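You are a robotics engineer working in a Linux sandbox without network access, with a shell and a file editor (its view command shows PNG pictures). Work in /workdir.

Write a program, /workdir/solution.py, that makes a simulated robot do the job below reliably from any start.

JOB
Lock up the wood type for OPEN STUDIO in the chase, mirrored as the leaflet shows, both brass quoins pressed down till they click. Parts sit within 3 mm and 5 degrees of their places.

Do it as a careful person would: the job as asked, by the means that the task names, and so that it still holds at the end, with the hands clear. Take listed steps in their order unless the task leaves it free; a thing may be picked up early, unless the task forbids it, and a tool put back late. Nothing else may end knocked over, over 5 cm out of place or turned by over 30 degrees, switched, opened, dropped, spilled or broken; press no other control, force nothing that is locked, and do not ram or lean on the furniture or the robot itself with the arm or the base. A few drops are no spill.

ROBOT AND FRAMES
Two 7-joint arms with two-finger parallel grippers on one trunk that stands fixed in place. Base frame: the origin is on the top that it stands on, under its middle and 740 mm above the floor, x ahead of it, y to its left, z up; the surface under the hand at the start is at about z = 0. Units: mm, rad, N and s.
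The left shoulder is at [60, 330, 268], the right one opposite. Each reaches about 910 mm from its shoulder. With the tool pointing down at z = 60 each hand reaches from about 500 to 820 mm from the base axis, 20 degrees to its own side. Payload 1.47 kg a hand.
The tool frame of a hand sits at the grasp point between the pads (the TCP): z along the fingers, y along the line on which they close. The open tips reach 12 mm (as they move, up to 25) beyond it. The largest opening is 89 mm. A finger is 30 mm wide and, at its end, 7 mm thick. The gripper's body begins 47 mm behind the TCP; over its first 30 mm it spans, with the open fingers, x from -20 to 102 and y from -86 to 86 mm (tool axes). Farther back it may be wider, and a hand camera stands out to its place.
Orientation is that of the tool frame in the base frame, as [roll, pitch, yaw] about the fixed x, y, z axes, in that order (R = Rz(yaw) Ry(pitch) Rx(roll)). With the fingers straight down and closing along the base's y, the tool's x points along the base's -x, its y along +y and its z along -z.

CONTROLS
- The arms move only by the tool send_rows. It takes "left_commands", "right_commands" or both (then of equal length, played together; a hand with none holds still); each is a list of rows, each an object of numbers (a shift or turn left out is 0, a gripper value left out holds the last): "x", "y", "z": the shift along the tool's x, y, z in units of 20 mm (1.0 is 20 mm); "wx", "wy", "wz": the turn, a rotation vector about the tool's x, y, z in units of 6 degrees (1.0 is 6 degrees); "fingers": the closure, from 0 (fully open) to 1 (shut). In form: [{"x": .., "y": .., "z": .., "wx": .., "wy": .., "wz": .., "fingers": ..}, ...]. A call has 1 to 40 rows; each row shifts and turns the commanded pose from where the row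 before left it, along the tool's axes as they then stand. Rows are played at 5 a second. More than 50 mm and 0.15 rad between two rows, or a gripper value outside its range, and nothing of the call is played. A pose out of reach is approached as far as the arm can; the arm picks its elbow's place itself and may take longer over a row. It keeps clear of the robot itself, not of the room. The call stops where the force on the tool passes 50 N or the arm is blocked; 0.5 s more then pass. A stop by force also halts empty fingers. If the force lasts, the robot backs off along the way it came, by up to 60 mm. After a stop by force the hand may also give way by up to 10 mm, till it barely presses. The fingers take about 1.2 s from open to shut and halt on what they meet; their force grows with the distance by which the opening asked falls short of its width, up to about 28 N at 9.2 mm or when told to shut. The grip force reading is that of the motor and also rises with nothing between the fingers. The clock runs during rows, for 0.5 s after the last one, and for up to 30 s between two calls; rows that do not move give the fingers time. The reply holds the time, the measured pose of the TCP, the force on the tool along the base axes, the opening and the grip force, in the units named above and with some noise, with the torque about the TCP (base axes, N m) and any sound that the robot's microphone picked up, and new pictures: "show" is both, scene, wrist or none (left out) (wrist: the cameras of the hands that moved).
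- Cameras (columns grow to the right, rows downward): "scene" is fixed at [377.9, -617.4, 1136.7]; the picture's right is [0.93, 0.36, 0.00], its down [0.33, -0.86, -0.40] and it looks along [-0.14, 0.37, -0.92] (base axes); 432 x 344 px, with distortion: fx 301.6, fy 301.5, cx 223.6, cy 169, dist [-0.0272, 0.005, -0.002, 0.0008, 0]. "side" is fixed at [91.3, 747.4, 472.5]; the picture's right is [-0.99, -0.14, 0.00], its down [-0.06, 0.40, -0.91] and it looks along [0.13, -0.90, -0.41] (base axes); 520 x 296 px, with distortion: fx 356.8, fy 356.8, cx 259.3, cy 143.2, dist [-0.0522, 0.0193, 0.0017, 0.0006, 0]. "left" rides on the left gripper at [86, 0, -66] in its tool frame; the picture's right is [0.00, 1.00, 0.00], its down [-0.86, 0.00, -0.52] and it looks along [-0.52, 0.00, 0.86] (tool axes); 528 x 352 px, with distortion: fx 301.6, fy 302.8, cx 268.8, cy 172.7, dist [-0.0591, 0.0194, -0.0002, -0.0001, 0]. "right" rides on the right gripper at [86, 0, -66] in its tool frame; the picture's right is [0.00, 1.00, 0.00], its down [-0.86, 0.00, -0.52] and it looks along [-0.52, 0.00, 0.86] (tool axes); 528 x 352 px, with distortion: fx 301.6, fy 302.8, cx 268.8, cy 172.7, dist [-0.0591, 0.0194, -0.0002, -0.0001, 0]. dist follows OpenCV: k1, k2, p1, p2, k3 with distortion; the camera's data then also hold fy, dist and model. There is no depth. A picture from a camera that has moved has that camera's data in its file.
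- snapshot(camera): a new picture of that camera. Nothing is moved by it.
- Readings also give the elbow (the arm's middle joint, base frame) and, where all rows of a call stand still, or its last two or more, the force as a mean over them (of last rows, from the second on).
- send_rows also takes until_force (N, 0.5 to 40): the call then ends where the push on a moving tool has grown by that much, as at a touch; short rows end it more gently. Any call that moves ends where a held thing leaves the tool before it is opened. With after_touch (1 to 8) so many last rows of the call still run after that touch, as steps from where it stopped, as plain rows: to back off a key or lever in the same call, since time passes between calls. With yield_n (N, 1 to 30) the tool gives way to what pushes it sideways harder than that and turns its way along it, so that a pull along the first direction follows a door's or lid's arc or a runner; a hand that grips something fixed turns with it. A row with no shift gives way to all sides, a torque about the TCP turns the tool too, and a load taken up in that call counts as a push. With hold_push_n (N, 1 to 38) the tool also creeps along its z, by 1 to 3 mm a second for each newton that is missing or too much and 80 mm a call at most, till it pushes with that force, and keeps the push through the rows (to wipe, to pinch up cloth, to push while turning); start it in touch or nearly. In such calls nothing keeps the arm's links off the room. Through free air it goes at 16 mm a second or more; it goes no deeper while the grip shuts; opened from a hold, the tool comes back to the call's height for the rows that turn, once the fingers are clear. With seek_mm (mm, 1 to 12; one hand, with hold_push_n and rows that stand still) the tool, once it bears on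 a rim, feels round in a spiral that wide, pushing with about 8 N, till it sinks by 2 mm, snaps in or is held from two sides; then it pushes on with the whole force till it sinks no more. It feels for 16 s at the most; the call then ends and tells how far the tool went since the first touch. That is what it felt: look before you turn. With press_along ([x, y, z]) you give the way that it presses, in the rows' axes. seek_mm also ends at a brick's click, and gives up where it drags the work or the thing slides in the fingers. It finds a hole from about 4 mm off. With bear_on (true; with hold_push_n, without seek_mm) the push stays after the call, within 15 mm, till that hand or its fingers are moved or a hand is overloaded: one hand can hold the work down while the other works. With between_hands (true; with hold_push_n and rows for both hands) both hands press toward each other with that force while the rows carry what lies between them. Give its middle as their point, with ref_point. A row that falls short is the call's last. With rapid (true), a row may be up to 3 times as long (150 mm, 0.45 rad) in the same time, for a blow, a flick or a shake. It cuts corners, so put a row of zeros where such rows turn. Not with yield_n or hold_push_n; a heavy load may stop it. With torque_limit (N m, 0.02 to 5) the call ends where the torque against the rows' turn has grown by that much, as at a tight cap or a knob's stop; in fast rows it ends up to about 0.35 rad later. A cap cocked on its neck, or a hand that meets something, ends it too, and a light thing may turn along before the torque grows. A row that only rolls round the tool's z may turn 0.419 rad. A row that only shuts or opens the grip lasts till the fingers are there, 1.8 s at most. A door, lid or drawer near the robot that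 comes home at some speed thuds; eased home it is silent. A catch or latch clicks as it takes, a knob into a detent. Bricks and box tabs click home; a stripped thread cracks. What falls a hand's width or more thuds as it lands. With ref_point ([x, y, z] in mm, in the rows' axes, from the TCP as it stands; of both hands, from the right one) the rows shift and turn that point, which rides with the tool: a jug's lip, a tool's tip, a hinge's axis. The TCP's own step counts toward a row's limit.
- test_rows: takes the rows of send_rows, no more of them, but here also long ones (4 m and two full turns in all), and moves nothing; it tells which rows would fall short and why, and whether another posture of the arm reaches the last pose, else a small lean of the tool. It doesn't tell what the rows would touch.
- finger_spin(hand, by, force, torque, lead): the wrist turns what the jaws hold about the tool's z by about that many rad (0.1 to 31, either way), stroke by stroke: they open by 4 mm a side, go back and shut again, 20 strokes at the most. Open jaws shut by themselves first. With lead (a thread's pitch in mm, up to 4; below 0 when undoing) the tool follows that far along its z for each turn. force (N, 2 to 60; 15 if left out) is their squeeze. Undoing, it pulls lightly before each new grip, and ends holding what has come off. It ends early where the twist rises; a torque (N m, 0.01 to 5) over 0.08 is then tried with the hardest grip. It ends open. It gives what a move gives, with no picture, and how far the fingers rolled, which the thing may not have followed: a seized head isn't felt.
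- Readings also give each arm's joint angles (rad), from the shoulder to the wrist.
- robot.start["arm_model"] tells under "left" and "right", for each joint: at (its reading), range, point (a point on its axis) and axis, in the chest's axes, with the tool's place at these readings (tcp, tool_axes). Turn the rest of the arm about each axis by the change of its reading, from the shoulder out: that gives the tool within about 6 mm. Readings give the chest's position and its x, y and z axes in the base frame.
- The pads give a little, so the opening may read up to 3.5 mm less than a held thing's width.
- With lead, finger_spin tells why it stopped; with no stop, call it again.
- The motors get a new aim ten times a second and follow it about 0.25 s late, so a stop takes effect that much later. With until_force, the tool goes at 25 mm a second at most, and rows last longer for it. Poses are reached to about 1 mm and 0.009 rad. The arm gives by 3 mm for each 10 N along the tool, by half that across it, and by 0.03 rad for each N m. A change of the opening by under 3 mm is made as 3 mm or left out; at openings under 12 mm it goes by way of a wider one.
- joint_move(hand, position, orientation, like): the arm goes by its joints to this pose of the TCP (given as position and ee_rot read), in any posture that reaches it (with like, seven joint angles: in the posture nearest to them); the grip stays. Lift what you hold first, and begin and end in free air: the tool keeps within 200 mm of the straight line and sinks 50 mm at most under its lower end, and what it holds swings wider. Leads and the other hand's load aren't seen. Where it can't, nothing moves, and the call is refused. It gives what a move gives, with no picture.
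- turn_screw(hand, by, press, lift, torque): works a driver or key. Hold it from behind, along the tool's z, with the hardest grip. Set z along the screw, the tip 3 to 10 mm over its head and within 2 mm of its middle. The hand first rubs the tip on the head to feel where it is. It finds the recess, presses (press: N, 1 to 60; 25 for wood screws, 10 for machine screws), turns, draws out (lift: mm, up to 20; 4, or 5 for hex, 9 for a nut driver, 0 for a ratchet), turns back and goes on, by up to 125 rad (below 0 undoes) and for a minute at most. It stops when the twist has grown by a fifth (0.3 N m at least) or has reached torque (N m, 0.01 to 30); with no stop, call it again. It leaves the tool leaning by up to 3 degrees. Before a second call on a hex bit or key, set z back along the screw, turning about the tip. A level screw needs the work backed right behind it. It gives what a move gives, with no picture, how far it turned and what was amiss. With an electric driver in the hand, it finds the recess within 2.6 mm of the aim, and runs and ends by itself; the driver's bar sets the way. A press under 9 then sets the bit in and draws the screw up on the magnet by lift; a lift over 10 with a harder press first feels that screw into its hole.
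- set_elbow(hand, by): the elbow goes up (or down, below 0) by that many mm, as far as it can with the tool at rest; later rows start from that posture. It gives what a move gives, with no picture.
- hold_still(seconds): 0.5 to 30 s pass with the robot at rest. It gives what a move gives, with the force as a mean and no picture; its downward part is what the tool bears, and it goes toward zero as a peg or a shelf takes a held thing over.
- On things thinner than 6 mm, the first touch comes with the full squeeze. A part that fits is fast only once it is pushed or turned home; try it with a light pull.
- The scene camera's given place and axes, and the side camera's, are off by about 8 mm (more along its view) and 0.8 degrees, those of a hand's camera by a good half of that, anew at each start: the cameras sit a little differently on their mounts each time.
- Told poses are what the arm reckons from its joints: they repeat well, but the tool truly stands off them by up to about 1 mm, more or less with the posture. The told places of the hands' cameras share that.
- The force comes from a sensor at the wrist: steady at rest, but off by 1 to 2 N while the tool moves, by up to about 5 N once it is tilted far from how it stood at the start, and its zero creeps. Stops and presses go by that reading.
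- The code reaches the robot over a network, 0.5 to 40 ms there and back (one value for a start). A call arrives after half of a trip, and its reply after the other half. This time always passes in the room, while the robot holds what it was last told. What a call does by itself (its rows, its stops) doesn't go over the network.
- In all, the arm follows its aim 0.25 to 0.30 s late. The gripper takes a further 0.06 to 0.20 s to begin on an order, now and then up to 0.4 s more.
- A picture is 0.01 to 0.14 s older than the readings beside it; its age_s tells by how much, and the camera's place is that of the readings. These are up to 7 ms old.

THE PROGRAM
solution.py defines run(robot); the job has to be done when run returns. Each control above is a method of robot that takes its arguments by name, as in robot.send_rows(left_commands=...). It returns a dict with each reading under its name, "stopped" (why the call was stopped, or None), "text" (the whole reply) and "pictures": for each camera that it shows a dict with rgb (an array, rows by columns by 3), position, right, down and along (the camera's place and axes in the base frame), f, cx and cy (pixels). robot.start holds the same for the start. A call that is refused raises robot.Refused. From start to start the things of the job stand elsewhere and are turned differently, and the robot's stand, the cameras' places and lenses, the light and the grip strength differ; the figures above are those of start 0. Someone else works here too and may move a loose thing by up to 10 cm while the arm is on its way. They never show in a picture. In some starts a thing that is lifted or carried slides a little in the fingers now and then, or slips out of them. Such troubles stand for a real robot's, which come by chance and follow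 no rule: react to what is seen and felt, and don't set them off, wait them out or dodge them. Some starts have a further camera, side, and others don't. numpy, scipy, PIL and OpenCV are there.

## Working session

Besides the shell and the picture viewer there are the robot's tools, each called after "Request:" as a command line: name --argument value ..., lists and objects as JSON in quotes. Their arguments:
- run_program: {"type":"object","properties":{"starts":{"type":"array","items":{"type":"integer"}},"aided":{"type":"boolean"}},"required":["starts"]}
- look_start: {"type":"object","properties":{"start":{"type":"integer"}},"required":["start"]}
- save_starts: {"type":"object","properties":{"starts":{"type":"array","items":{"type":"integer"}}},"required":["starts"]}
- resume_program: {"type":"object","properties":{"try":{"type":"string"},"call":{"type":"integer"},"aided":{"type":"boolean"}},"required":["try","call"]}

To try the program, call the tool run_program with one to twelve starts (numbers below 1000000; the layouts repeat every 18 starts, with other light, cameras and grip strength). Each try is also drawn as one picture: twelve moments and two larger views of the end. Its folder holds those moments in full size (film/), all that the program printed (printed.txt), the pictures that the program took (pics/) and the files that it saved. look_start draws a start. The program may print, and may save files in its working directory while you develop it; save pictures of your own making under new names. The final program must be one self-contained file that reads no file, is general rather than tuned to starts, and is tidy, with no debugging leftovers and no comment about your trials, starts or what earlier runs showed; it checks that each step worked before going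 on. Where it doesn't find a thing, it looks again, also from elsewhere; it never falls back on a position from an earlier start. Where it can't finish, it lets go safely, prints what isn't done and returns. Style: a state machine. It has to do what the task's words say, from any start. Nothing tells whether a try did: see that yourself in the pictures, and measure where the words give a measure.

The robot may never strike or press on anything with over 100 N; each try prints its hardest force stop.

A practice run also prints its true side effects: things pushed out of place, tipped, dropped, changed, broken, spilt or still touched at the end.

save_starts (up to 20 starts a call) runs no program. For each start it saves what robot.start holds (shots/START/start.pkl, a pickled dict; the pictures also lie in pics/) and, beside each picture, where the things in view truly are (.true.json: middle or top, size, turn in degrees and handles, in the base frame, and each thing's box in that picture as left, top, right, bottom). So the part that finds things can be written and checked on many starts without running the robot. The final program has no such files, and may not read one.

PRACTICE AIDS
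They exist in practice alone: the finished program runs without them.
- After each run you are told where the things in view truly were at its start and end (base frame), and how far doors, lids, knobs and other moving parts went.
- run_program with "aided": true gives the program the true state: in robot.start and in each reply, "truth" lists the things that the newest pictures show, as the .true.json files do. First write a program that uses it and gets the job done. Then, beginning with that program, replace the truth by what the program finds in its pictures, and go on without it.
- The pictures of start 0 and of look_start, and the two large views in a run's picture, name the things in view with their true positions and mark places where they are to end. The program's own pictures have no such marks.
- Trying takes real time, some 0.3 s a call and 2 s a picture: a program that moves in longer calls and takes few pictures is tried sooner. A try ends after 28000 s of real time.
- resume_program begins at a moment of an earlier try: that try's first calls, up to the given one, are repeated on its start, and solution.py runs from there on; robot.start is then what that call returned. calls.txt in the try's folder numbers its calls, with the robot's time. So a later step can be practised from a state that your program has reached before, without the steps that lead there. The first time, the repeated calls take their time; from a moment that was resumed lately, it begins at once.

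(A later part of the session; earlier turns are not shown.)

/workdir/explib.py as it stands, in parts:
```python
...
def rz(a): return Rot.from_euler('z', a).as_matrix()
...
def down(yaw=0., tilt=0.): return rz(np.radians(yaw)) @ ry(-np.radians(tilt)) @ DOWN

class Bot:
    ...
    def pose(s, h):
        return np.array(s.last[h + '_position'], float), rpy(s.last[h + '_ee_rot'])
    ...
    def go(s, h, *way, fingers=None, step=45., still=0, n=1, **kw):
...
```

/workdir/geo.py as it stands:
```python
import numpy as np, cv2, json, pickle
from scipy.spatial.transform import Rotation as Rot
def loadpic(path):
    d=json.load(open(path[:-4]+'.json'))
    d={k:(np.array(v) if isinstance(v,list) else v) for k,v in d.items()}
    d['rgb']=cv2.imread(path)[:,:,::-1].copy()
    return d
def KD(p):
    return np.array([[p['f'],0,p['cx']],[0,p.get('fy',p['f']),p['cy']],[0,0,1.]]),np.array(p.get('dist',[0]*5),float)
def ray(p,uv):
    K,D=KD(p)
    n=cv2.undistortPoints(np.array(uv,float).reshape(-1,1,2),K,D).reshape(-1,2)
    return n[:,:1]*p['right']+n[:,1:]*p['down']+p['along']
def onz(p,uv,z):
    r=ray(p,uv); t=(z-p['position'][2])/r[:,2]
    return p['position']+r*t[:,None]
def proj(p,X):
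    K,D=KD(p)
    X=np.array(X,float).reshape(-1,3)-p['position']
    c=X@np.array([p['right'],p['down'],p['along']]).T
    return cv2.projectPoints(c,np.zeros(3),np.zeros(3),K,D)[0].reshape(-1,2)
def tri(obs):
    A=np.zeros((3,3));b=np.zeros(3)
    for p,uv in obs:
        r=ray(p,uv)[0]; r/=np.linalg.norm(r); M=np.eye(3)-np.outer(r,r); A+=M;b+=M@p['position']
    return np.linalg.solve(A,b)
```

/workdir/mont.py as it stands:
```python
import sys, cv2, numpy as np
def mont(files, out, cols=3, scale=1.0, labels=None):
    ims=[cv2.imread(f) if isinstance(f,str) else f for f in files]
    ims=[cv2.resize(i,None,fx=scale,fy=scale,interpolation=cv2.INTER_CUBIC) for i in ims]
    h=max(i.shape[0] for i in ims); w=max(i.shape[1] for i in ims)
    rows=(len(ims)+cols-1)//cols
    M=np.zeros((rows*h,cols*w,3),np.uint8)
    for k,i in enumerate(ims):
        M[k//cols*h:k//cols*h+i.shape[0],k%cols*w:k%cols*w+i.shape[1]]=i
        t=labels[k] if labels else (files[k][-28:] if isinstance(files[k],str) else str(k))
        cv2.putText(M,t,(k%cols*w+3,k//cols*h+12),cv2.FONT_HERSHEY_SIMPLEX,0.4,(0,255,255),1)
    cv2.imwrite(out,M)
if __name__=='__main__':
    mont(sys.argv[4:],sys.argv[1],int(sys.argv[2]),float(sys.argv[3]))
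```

```bash
cd /workdir; ls runs/003_start0 runs/003_start0/pics | head -80; cut -c1-260 runs/003_start0/printed.txt; cat runs/003_start0/calls.txt | cut -c1-150 | head -5
```

```text
runs/003_start0:
calls.txt
film
film.png
pics
printed.txt
solution.py

runs/003_start0/pics:
000_left.json
000_left.png
000_right.json
000_right.png
000_scene.json
000_scene.png
000_side.json
000_side.png
001_left.json
001_left.png
002_left.json
002_left.png
003_left.json
003_left.png
005_left.json
005_left.png
006_left.json
006_left.png
007_left.json
007_left.png
009_left.json
009_left.png
010_left.json
010_left.png
011_left.json
011_left.png
012_left.json
012_left.png
014_left.json
014_left.png
015_left.json
015_left.png
016_left.json
016_left.png
016_scene.json
016_scene.png
16 [{'name': 'star block', 'centre': [388.0, 36.0, 12.0], 'size': [22.0, 50.0, 23.0], 'yaw': -61.0, 'tilt': 0, 'foot_top_z': [0.0, 23.0]}, {'name': 'letter o block', 'centre': [114.0, -471.0, 12.0], 'size': [30.0, 50.0, 23.0], 'yaw': -114.0, 'tilt': 0, 'foot_t
1.8 left at [ 400.1 -169.6  199.7] err [ 0.1  0.4 -0.3] rot [-0.09 -0.    0.03] F [0.0, -0.1, 0.0] w 88.8 g 0.0 stop None
clock: 1.8
left_position: [400.1, -169.6, 199.7]
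left_ee_rot: [-3.14, 0.0, -3.141]
left_contact_force: [0.0, -0.1, 0.0]
left_mean force: [-0.03, -0.64, -0.27]
left_moment: [0.03, 0.0, -0.01]
left_width: 88.8
left_grasp_force: 0.0
left_joint angles: [0.857, 0.483, 0.15, 1.477, -0.073, 1.185, -2.124]
left_elbow: [172.9, 187.0, 503.1]
right_position: [67.4, -730.4, 291.1]
right_ee_rot: [-3.141, -0.002, 3.14]
right_contact_force: [0.0, 0.2, 0.0]
right_mean force: [0.03, 0.12, 0.06]
right_moment: [-0.03, 0.0, 0.0]
right_width: 88.8
right_grasp_force: 0.1
right_joint angles: [-1.536, -0.264, -0.016, 2.133, -0.005, 1.272, 1.595]
right_elbow: [57.9, -303.9, 564.9]
left joints allow a turn about the tool's z of: [1.047, -5.585]
chest position: [-0.1, -0.2, 268.0]
chest axes: [[1.0, 0.0, 0.0], [0.0, 1.0, 0.0], [0.0, 0.0, 1.0]]
dict_keys(['stopped', 'text', 'clock', 'left_position', 'left_ee_rot', 'left_contact_force', 'left_mean force', 'left_moment', 'left_width', 'left_grasp_force', 'left_joint angles', 'left_elbow', 'right_position', 'right_ee_rot', 'right_contact_force', 'right_
3.3 left at [ 380.2 -169.6  109.9] err [ 0.2  0.4 -0.1] rot [-0.09 -0.    0.03] F [0.0, 0.1, 0.1] w 88.8 g 0.2 stop None
5.0 left at [ 329.5 -170.7  130.8] err [-0.5 -0.7  0.8] rot [ 0.19  0.1  -0.12] F [-0.1, 0.0, -0.1] w 88.8 g 0.1 stop None
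7.4 left at [ 440.1 -169.6  199.2] err [ 0.1  0.4 -0.8] rot [-0.08 -0.02  0.22] F [0.0, 0.1, 0.1] w 88.8 g 0.0 stop None
9.1 left at [ 548.3 -275.3  129. ] err [ 0.3 -0.3  1. ] rot [ 0.18 -0.19 -0.22] F [0.0, 0.1, 0.4] w 88.8 g 0.0 stop None
10.7 left at [ 547.5 -169.9  126.9] err [-0.5  0.1 -1.1] rot [ 0.08 -0.13 -0.05] F [0.0, -0.1, 0.3] w 88.8 g 0.0 stop None
12.2 left at [547.7 -64.6 127.5] err [-0.3  0.4 -0.5] rot [-0.08  0.1  -0.02] F [0.0, 0.0, 0.0] w 88.8 g 0.1 stop None
13.7 left at [548.1  39.8 128. ] err [ 0.1 -0.2  0. ] rot [-0.08  0.1  -0.02] F [0.0, -0.1, 0.1] w 88.8 g 0.1 stop None
15.3 left at [606.   39.5 224.7] err [ 0.  -0.5 -0.3] rot [-0.08  0.1  -0.02] F [-0.1, -0.1, 0.1] w 88.8 g 0.0 stop None
16.8 left at [605.9 -64.9 224.9] err [-0.1  0.1 -0.1] rot [ 0.08 -0.19  0.01] F [0.0, -0.2, -0.4] w 88.8 g 0.0 stop None
18.3 left at [ 606.4 -169.6  225.9] err [0.4 0.4 0.9] rot [-0.08 -0.07  0.05] F [-0.3, -0.1, 0.2] w 88.8 g 0.1 stop None
19.6 left at [ 606.1 -226.   224.4] err [ 0.1 49.  -0.6] rot [-0.08 -0.02  0.28] F [0.1, 0.1, -0.1] w 88.8 g 0.1 stop None
21.9 left at [400.4 -99.6 260.5] err [0.4 0.4 0.5] rot [-0.32  0.   -0.21] F [0.1, 0.0, -0.1] w 88.8 g 0.2 stop None
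clock: 21.9
left_position: [400.4, -99.6, 260.5]
left_ee_rot: [-3.136, 0.0, 3.138]
left_contact_force: [0.1, 0.0, -0.1]
left_mean force: [-0.75, 0.27, -0.13]
left_moment: [0.02, 0.0, -0.01]
left_width: 88.8
left_grasp_force: 0.2
left_joint angles: [1.002, 0.244, -0.117, 1.644, 0.033, 1.25, -2.267]
left_elbow: [131.0, 231.0, 539.8]
right_position: [67.5, -730.2, 291.0]
right_ee_rot: [-3.141, -0.002, 3.14]
right_contact_force: [-0.2, 0.2, -0.1]
right_mean force: [-0.2, 0.05, -0.06]
right_moment: [-0.04, -0.03, 0.0]
right_width: 88.8
right_grasp_force: 0.0
right_joint angles: [-1.534, -0.265, -0.016, 2.135, -0.005, 1.272, 1.595]
right_elbow: [57.9, -303.9, 564.9]
left joints allow a turn about the tool's z of: [0.698, -5.411]
chest position: [-0.1, -0.2, 268.0]
chest axes: [[1.0, 0.0, 0.0], [0.0, 1.0, 0.0], [0.0, 0.0, 1.0]]
[400.4, -99.6, 260.3] [-3.136, 0.0, 3.138] 22.6
[400.4, -99.6, 260.4] [-3.136, 0.0, 3.138] 23.4
[400.4, -99.6, 260.4] [-3.136, 0.0, 3.138] 24.1
[400.4, -99.6, 260.4] [-3.136, 0.0, 3.138] 24.8
[400.4, -99.6, 260.4] [-3.136, 0.0, 3.138] 25.5
{'stopped': None, 'text': 'left hand would fall short: row 1 (row 1: the arm is stretched; short by 413.0 mm and 0.0 rad; no clear posture reaches the last pose from here)', 'left hand would fall short': 'row 1 (row 1: the arm is stretched; short by 413.0 mm a
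1 1.8 s send_rows
2 3.3 s send_rows
3 5.0 s send_rows
4 7.4 s send_rows
5 9.1 s send_rows
```

View /workdir/runs/003_start0/film.png

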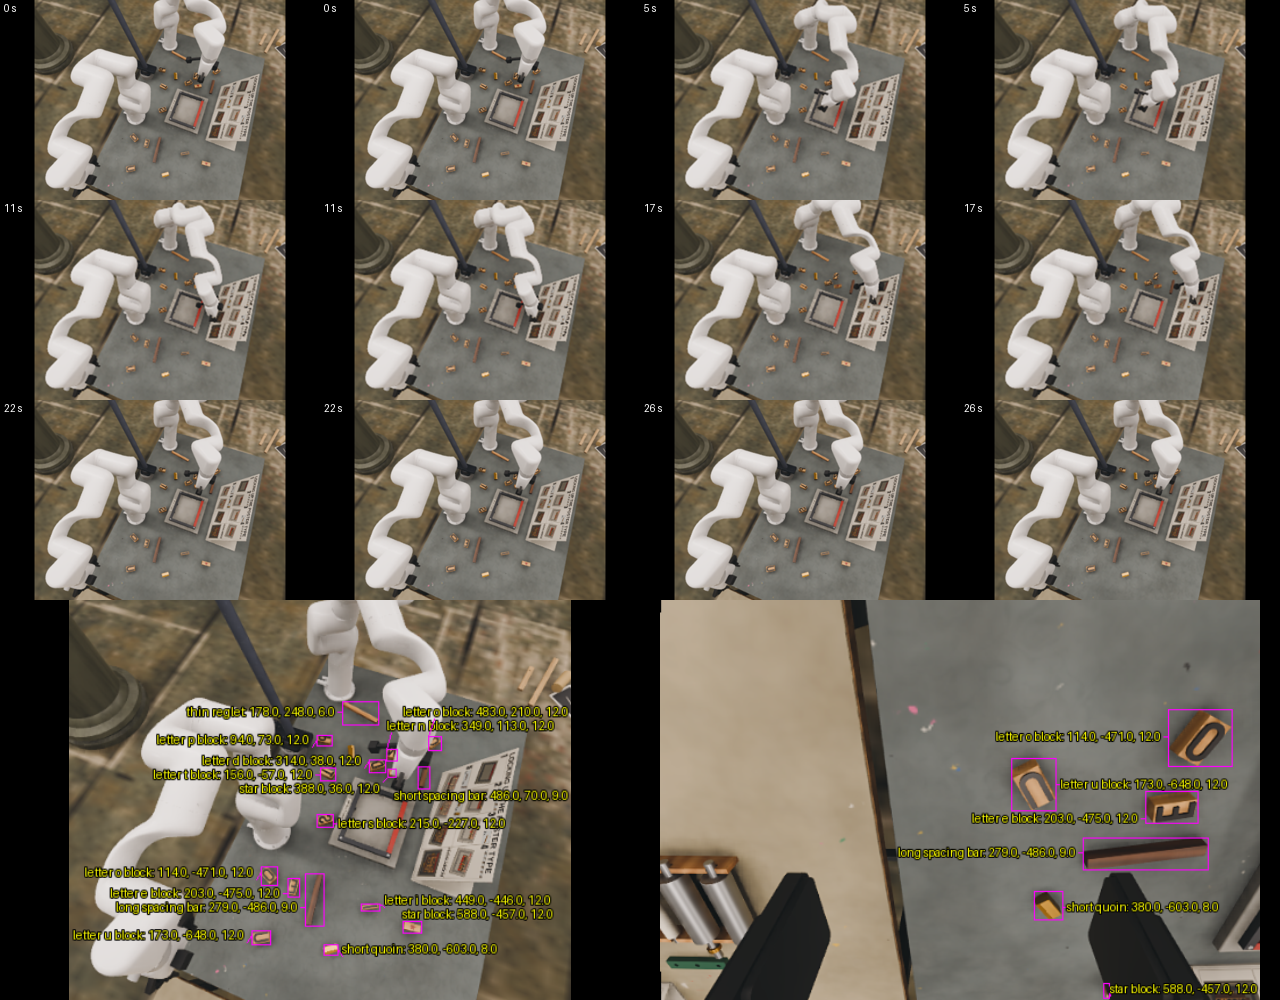

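```bash
cd /workdir; python3 -c "
from mont import *
P='runs/003_start0/pics/'
f=lambda n: cv2.imread(P+n+'_left.png')[::-1,::-1].copy()
mont([f(n) for n in ['011','012','014','015']],'v/a.png',2,1.7)
mont([f(n) for n in ['010','009','007','006']],'v/b.png',2,1.7)
mont([f(n) for n in ['001','002','003','005']],'v/c.png',2,1.7)
"
```

```text
(no output)
```

View /workdir/v/a.png

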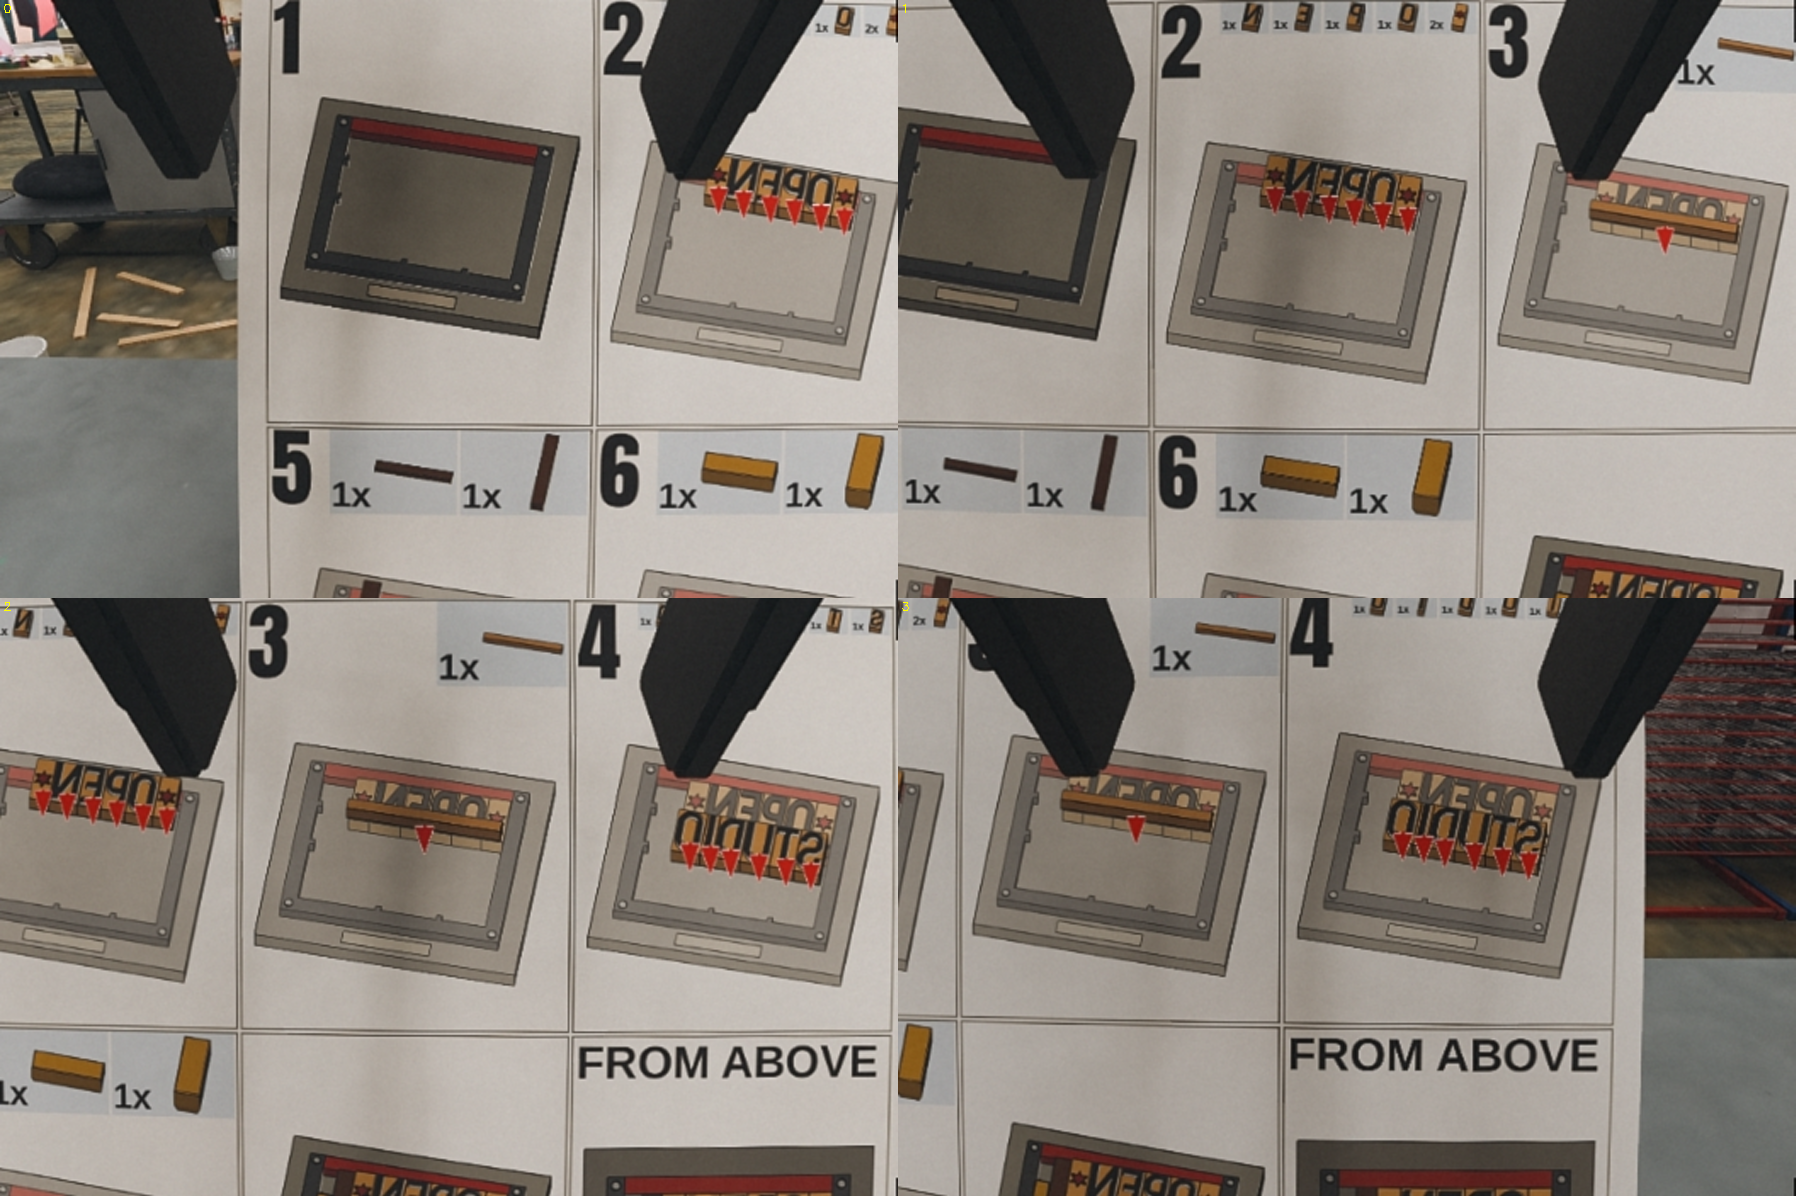

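View /workdir/v/b.png

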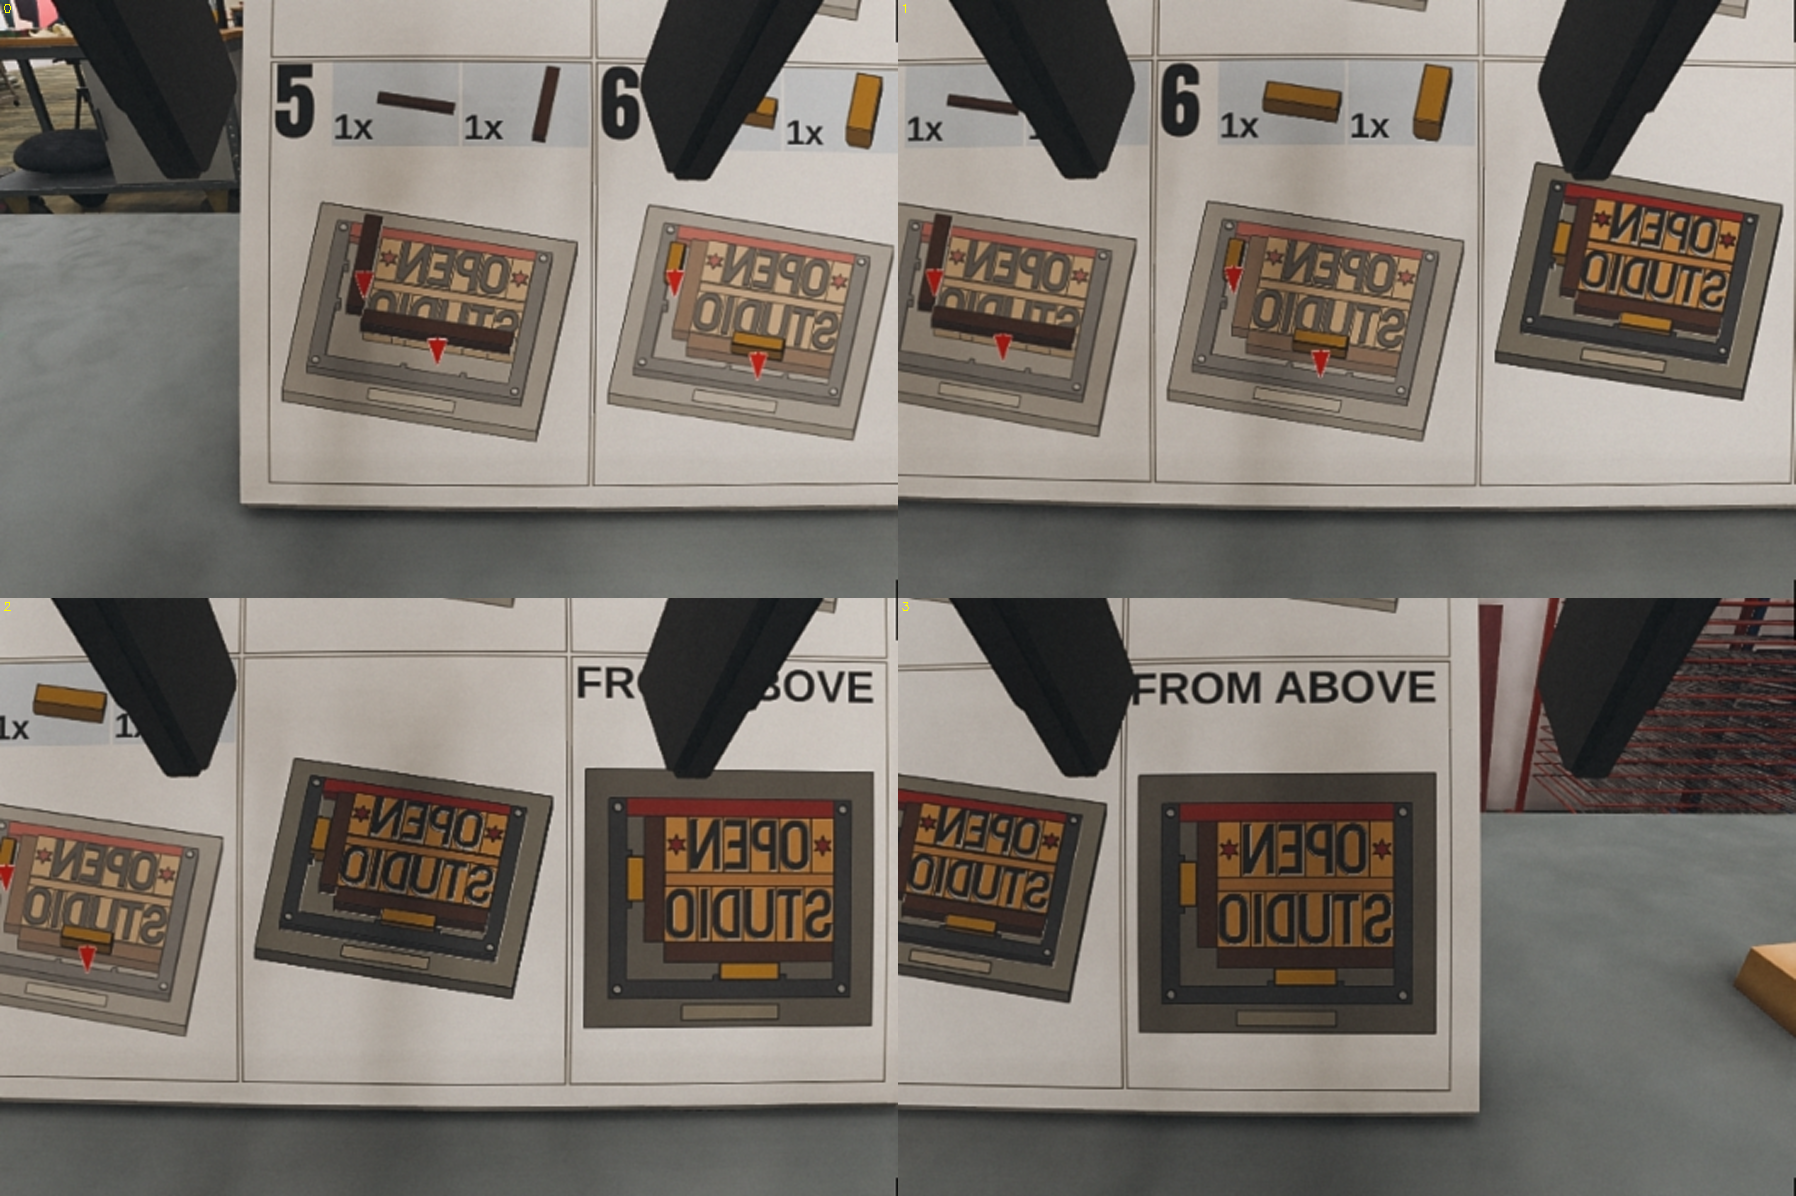

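View /workdir/v/c.png

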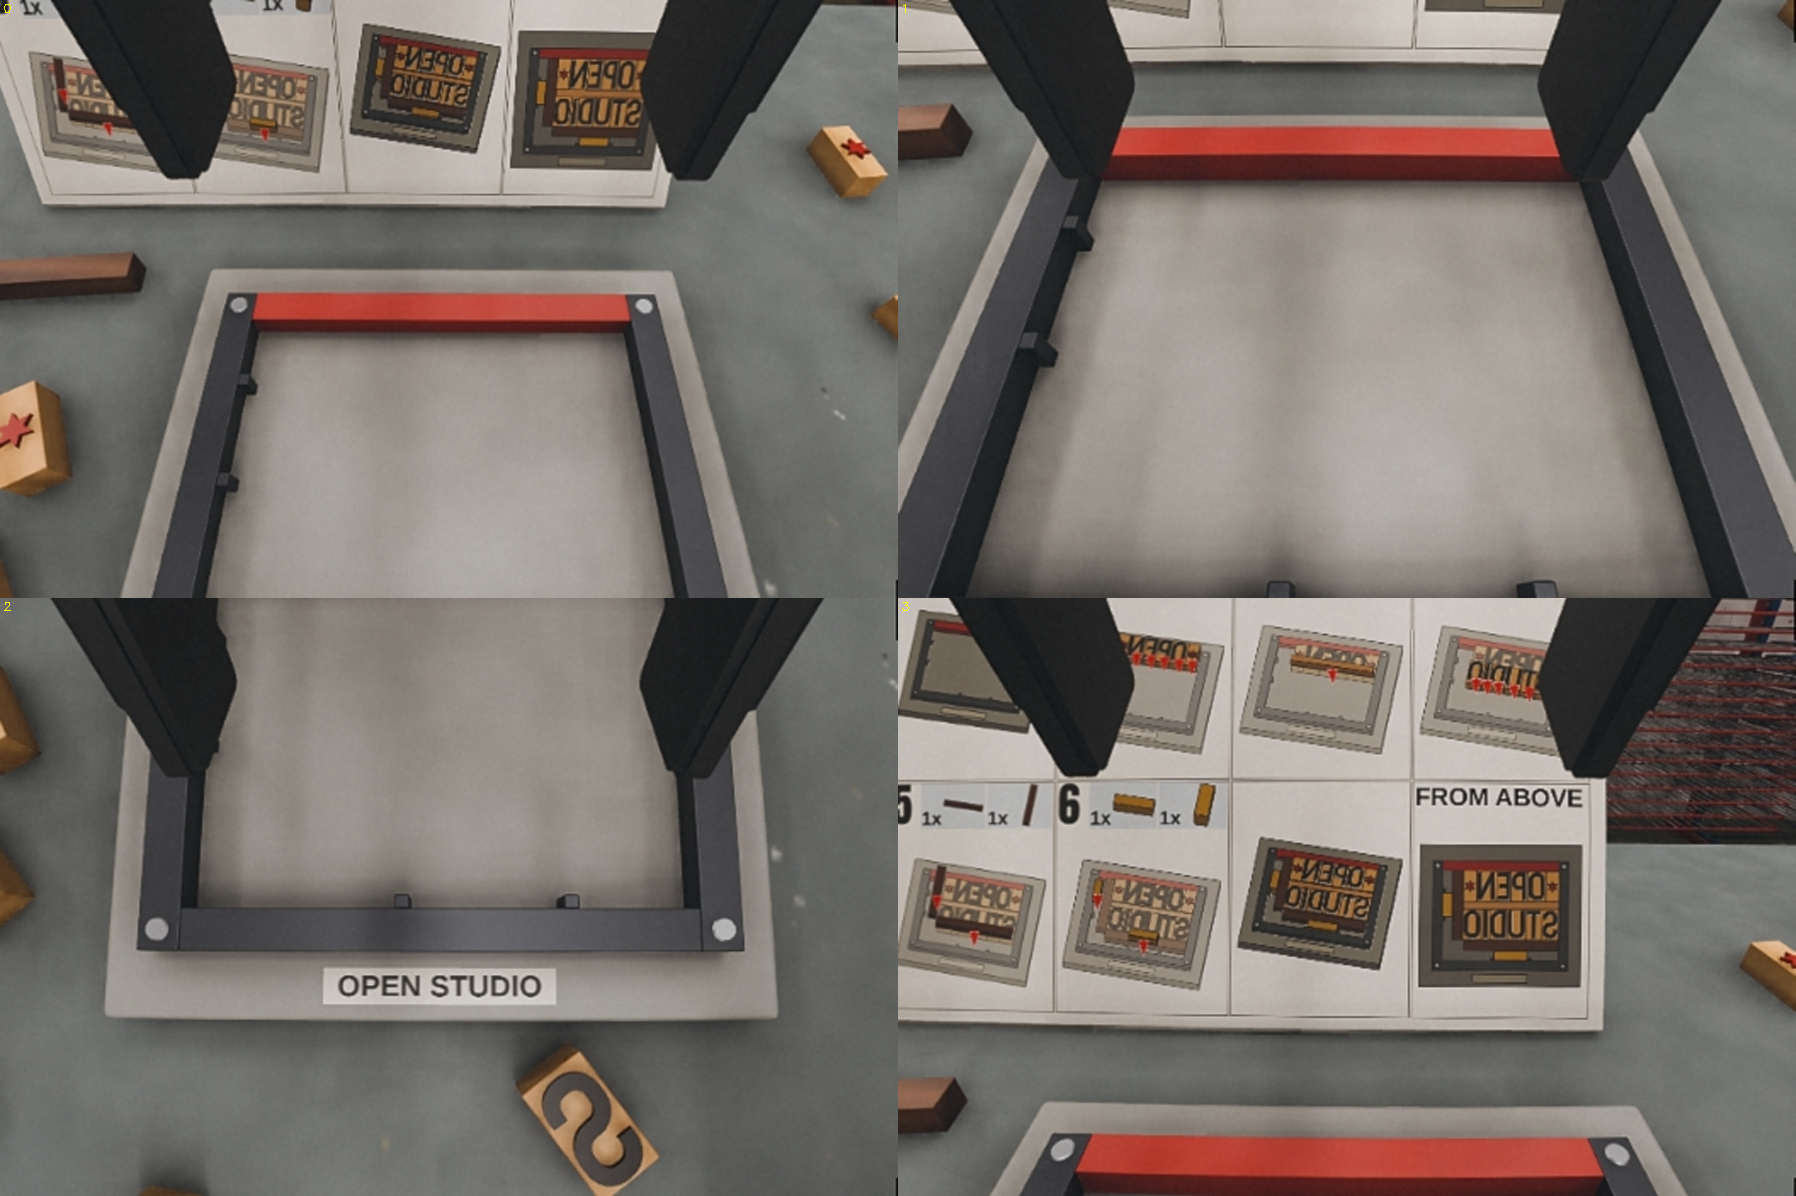

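```bash
cd /workdir; cat > rect.py <<'E'
from geo import *
P='runs/003_start0/pics/'
def plane(p,o,u,v,W,H,s):
    a,b=np.meshgrid(np.arange(int(W*s))/s,np.arange(int(H*s))/s)
    X=o+a[...,None]*u+b[...,None]*v
    m=proj(p,X).reshape(a.shape+(2,)).astype(np.float32)
    return cv2.remap(p['rgb'][:,:,::-1],m[...,0],m[...,1],cv2.INTER_LANCZOS4)
p=loadpic(P+'006_left.png'); q=loadpic(P+'007_left.png')
f=lambda x,y,ox,oy:(527-((x-ox)/1.7-.2),351-((y-oy)/1.7-.2))
A=[(1138,774),(1436,772),(1437,1033),(1139,1033)];B=[(585,769),(873,771),(872,1025),(584,1027)]
C=np.array([tri([(p,f(*a,898,598)),(q,f(*b,0,598))]) for a,b in zip(A,B)]);print(C)
K,D=KD(p)
uv=cv2.undistortPoints(np.array([f(*a,898,598) for a in A]).reshape(-1,1,2),K,D,P=K).reshape(-1,2)
u=C[1]-C[0];v=C[3]-C[0];print(np.linalg.norm(u),np.linalg.norm(v));u/=np.linalg.norm(u);v/=np.linalg.norm(v)
im=plane(p,C[0]-3*u-3*v,u,v,100,90,13)
im=(255*(im/255.)**0.6).astype(np.uint8)
cv2.imwrite('v/a.png',im)
q=loadpic(P+'009_left.png')
cv2.imwrite('v/b.png',cv2.resize((255*(q['rgb'][::-1,::-1,::-1][30:270,150:360]/255.)**.7).astype(np.uint8),None,fx=5,fy=5,interpolation=cv2.INTER_LANCZOS4))
E
python3 rect.py
```

```text
[[ 593.66581867 -214.40281321  100.72515613]
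 [ 592.86742725 -305.38156662  101.19805841]
 [ 553.20984717 -305.58239901   32.73107277]
 [ 553.88944451 -214.11694685   32.55605992]]
90.9834855163183 78.92570771718235
```

View /workdir/v/a.png

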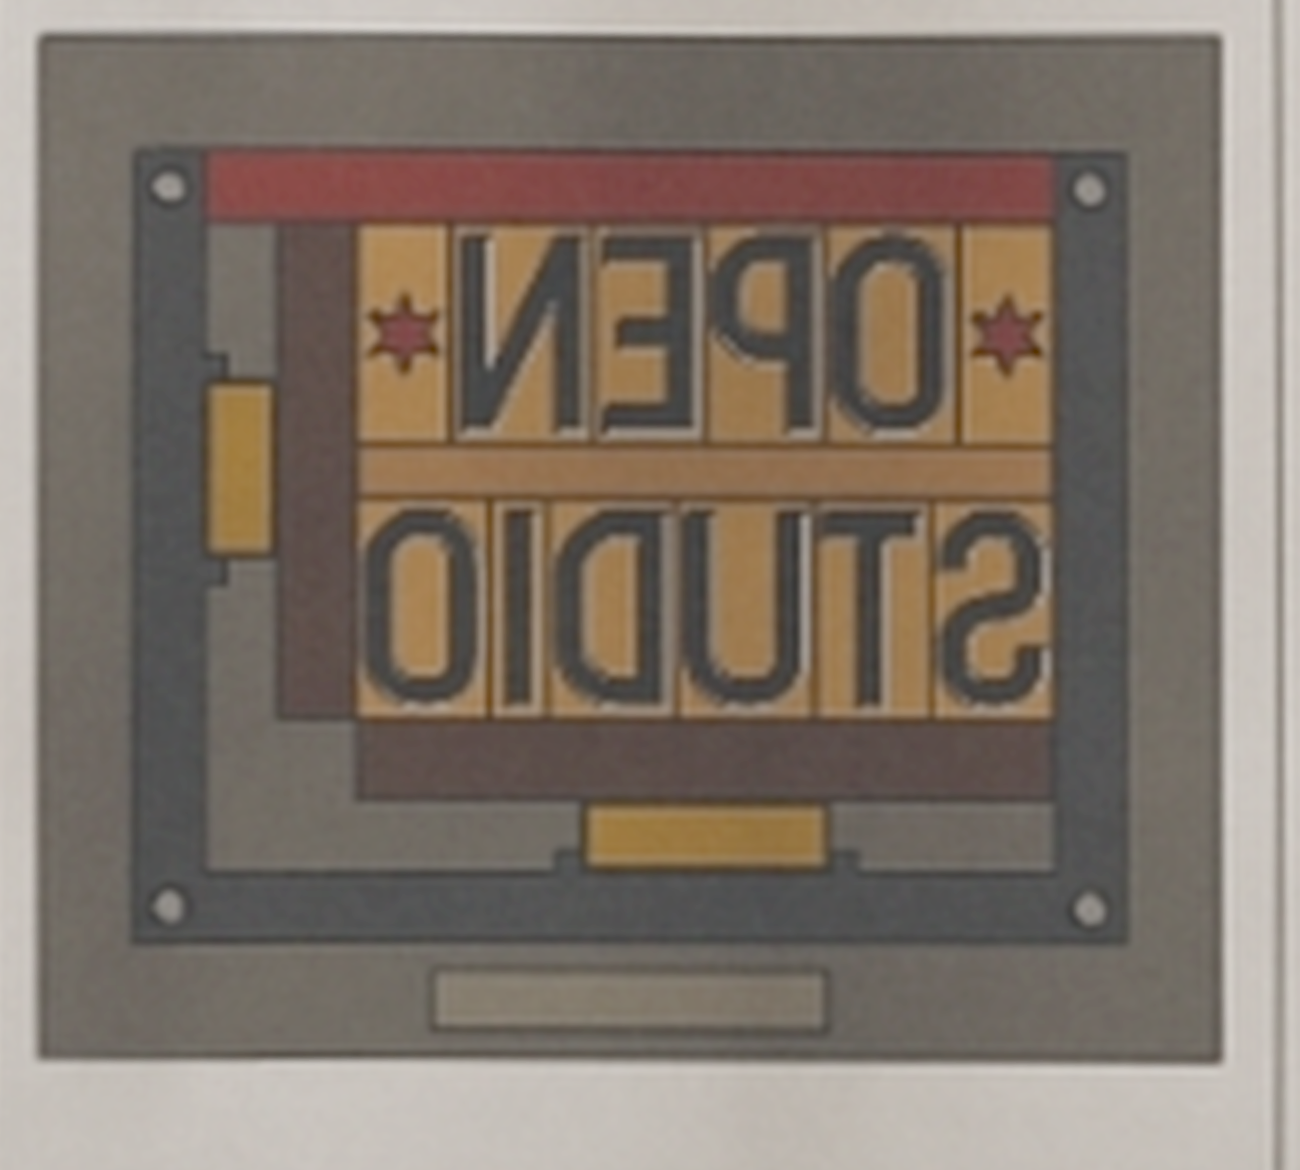

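View /workdir/v/b.png

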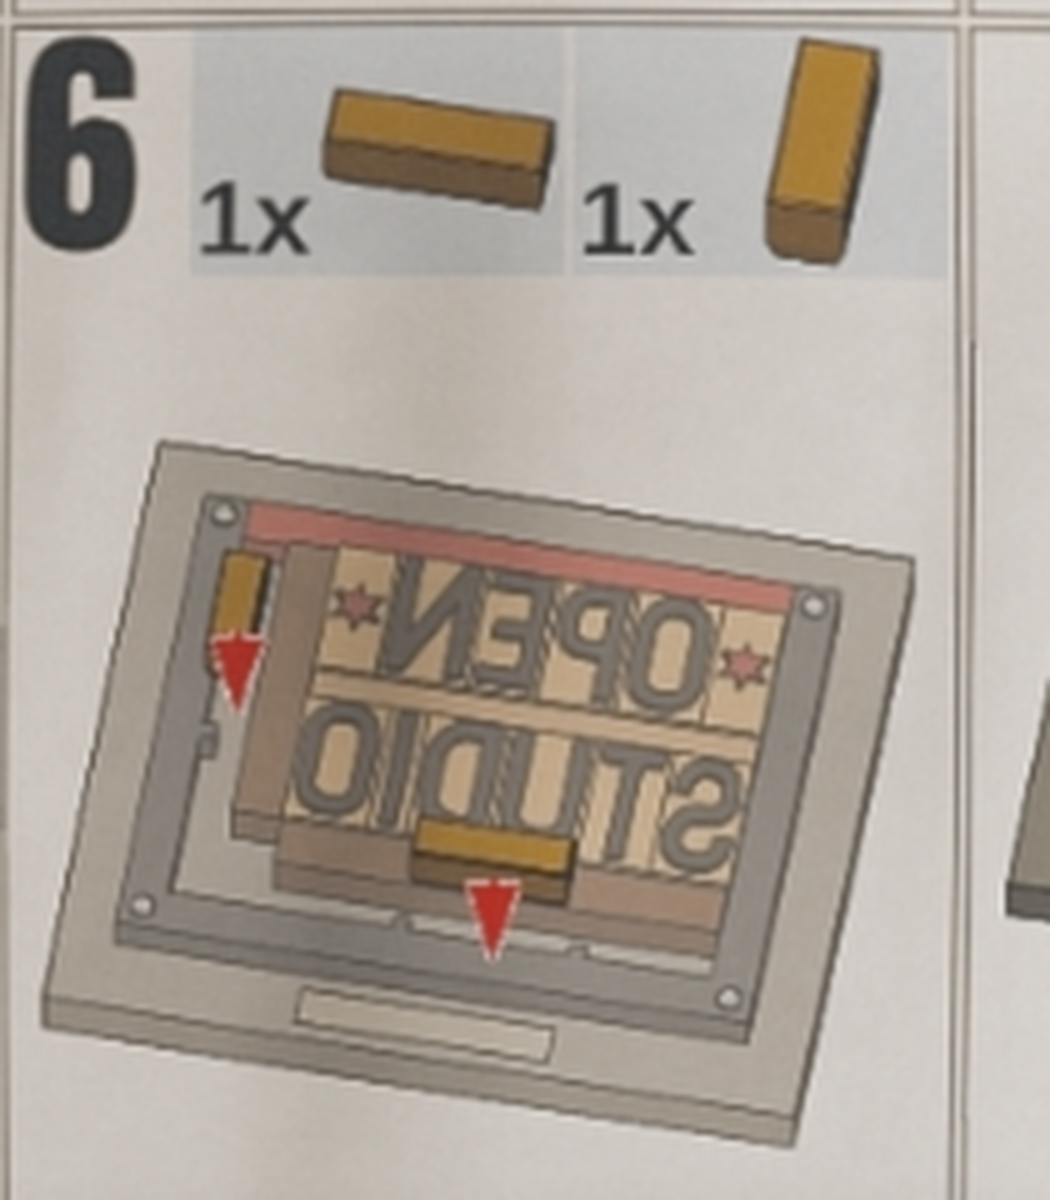

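```bash
cd /workdir; cat >> explib.py <<'E'

SH = {'left': np.array([60., 330]), 'right': np.array([60., -330])}
def wrap(a): return (a + 180) % 360 - 180
def azim(h, p): return np.degrees(np.arctan2(p[1] - SH[h][1], p[0] - SH[h][0]))
def yaw_of(R): return np.degrees(np.arctan2(-R[0, 1], R[1, 1]))
def travel(b, h, p1, R1, z=None, **kw):
    """round the own pedestal, wrist within its range"""
    p0, R0 = b.pose(h); p1 = np.array(p1, float)
    q7 = np.degrees(b.last[h + '_joint angles'][6])
    a0, a1 = azim(h, p0), azim(h, p1)
    rho0 = 180 + (q7 if h == 'left' else -q7)
    rho0 += wrap(yaw_of(R0) - a0 - rho0)
    rho1 = (yaw_of(R1) - a1) % 360
    r0, r1 = np.linalg.norm(p0[:2] - SH[h]), np.linalg.norm(p1[:2] - SH[h])
    T0 = rz(-np.radians(yaw_of(R0))) @ R0; T1 = rz(-np.radians(yaw_of(R1))) @ R1
    w = Rot.from_matrix(T0.T @ T1).as_rotvec()
    z = max(p0[2], p1[2]) if z is None else max(z, p0[2], p1[2])
    n = int(np.ceil(max(1, np.hypot(r1 - r0, np.radians(a1 - a0) * max(r0, r1)) / 45, np.hypot(abs(a1 + rho1 - a0 - rho0), np.degrees(np.linalg.norm(w))) / 7.9)))
    way = [(np.r_[p0[:2], z], R0)]
    for i in range(1, n + 1):
        t = i / n; a = np.radians(a0 + (a1 - a0) * t); r = r0 + (r1 - r0) * t
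        way.append((np.r_[SH[h] + r * np.array([np.cos(a), np.sin(a)]), z], rz(a + np.radians(rho0 + (rho1 - rho0) * t)) @ T0 @ Rot.from_rotvec(w * t).as_matrix()))
    way.append((p1, R1))
    return b.go(h, *way, **kw)
def viewpose(target, dist, yaw, tilt, drop=0.):
    R = down(yaw, tilt)
    a = np.radians(31.1 + drop)
    along = R @ np.array([-np.sin(a), 0, np.cos(a)])
    return np.array(target, float) - dist * along - R @ np.array([86., 0, -66]), R
def look(b, h, target, dist, yaw, tilt, drop=0., z=None, **kw):
    return travel(b, h, *viewpose(target, dist, yaw, tilt, drop), z=z, show='wrist', still=1, **kw)
E
cat > e2.py <<'E'
def run(robot):
    b = Bot(robot); pics = {}
    def keep(name, r, h):
        pics[name] = dict(r['pictures'][h], tcp=b.pose(h), other=b.pose('left' if h == 'right' else 'right'), widths=(r['left_width'], r['right_width']))
    travel(b, 'left', (330, 100, 250), down(0))
    travel(b, 'right', (350, -150, 200), down(90))
    r = look(b, 'left', (350, -150, 215), 190, -50, 50, 8); keep('f_obl', r, 'left')
    b.go('left', viewpose((350, -150, 215), 190, -90, 50, 8), show='wrist', still=1); keep('f_open', b.last, 'left')
    for f in (0.2, 0.4, 0.6, 0.8, 1.0):
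        b.go('right', b.pose('right'), fingers=f, still=4)
        r = robot.snapshot(camera='left'); pics['f_%.1f' % f] = dict(r['pictures']['left'], other=b.pose('right'), widths=(b.last['left_width'], b.last['right_width']))
    print(r.keys())
    b.go('right', ((350, -150, 200), down(180)), still=1)
    r = robot.snapshot(camera='left'); pics['f_side'] = dict(r['pictures']['left'], other=b.pose('right'), widths=(b.last['left_width'], b.last['right_width']))
    b.go('left', ((330, 100, 250), down(0)))
    # heights
    for x, y, z in ((380, -360, 50), (380, -170, 60), (455, -170, 70), (370, -283, 70), (292, -170, 70)):
        yaw = 180 if y != -283 else 90
        travel(b, 'right', (x, y, z), down(yaw), z=110)
        r = b.go('right', ((x, y, 15), down(yaw)), step=2, until_force=3)
        print(r['text'].split('\n')[-3:])
    travel(b, 'right', (380, -450, 200), down(90), fingers=0)
    T = {(t['name'][7] if 'letter' in t['name'] else t['name']) + str(i): t for i, t in enumerate(robot.start['truth'])}
    for name, t in T.items():
        h = 'left' if t['centre'][1] > -100 else 'right'
        c = np.array(t['centre'])
        if np.linalg.norm(c[:2] - SH[h]) < 200: continue
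        az = azim(h, c)
        if 'block' in t['name']:
            r = look(b, h, (c[0], c[1], 23), 150, az + 180, -20, 8, z=130); keep(name + '_top', r, h)
    for h, c, yaw in (('right', (380, -603, 8), 37), ('left', (215, 75, 8), 20)):
        for k, (dy, tilt) in enumerate(((0, 35), (45, 20), (90, 20), (90, -20), (180, 35), (270, 20))):
            r = look(b, h, c, 150, yaw + dy, tilt, 5, z=130); keep(f'q{h}{k}', r, h)
        travel(b, h, (380, 450 if h == 'left' else -450, 200), down(90))
    for k, (yaw, tilt, d) in enumerate(((0, -20, 260), (90, -20, 260), (180, -20, 260), (270, 0, 280), (135, 25, 240), (45, 25, 240))):
        r = look(b, 'left', (372, -175, 20), d, yaw, tilt, 8, z=150); keep(f'chase{k}', r, 'left')
    pickle.dump(pics, open('e2.pkl', 'wb'))
E
cat explib.py e2.py > solution.py; python3 -c "
from geo import *
S=loadpic('shots/0/pics/000_scene.png');D=loadpic('shots/0/pics/000_side.png')
print(tri([(S,(243,131)),(D,(249,200))]))"
```

```text
[215.11923006  41.65329759   4.65395172]
```

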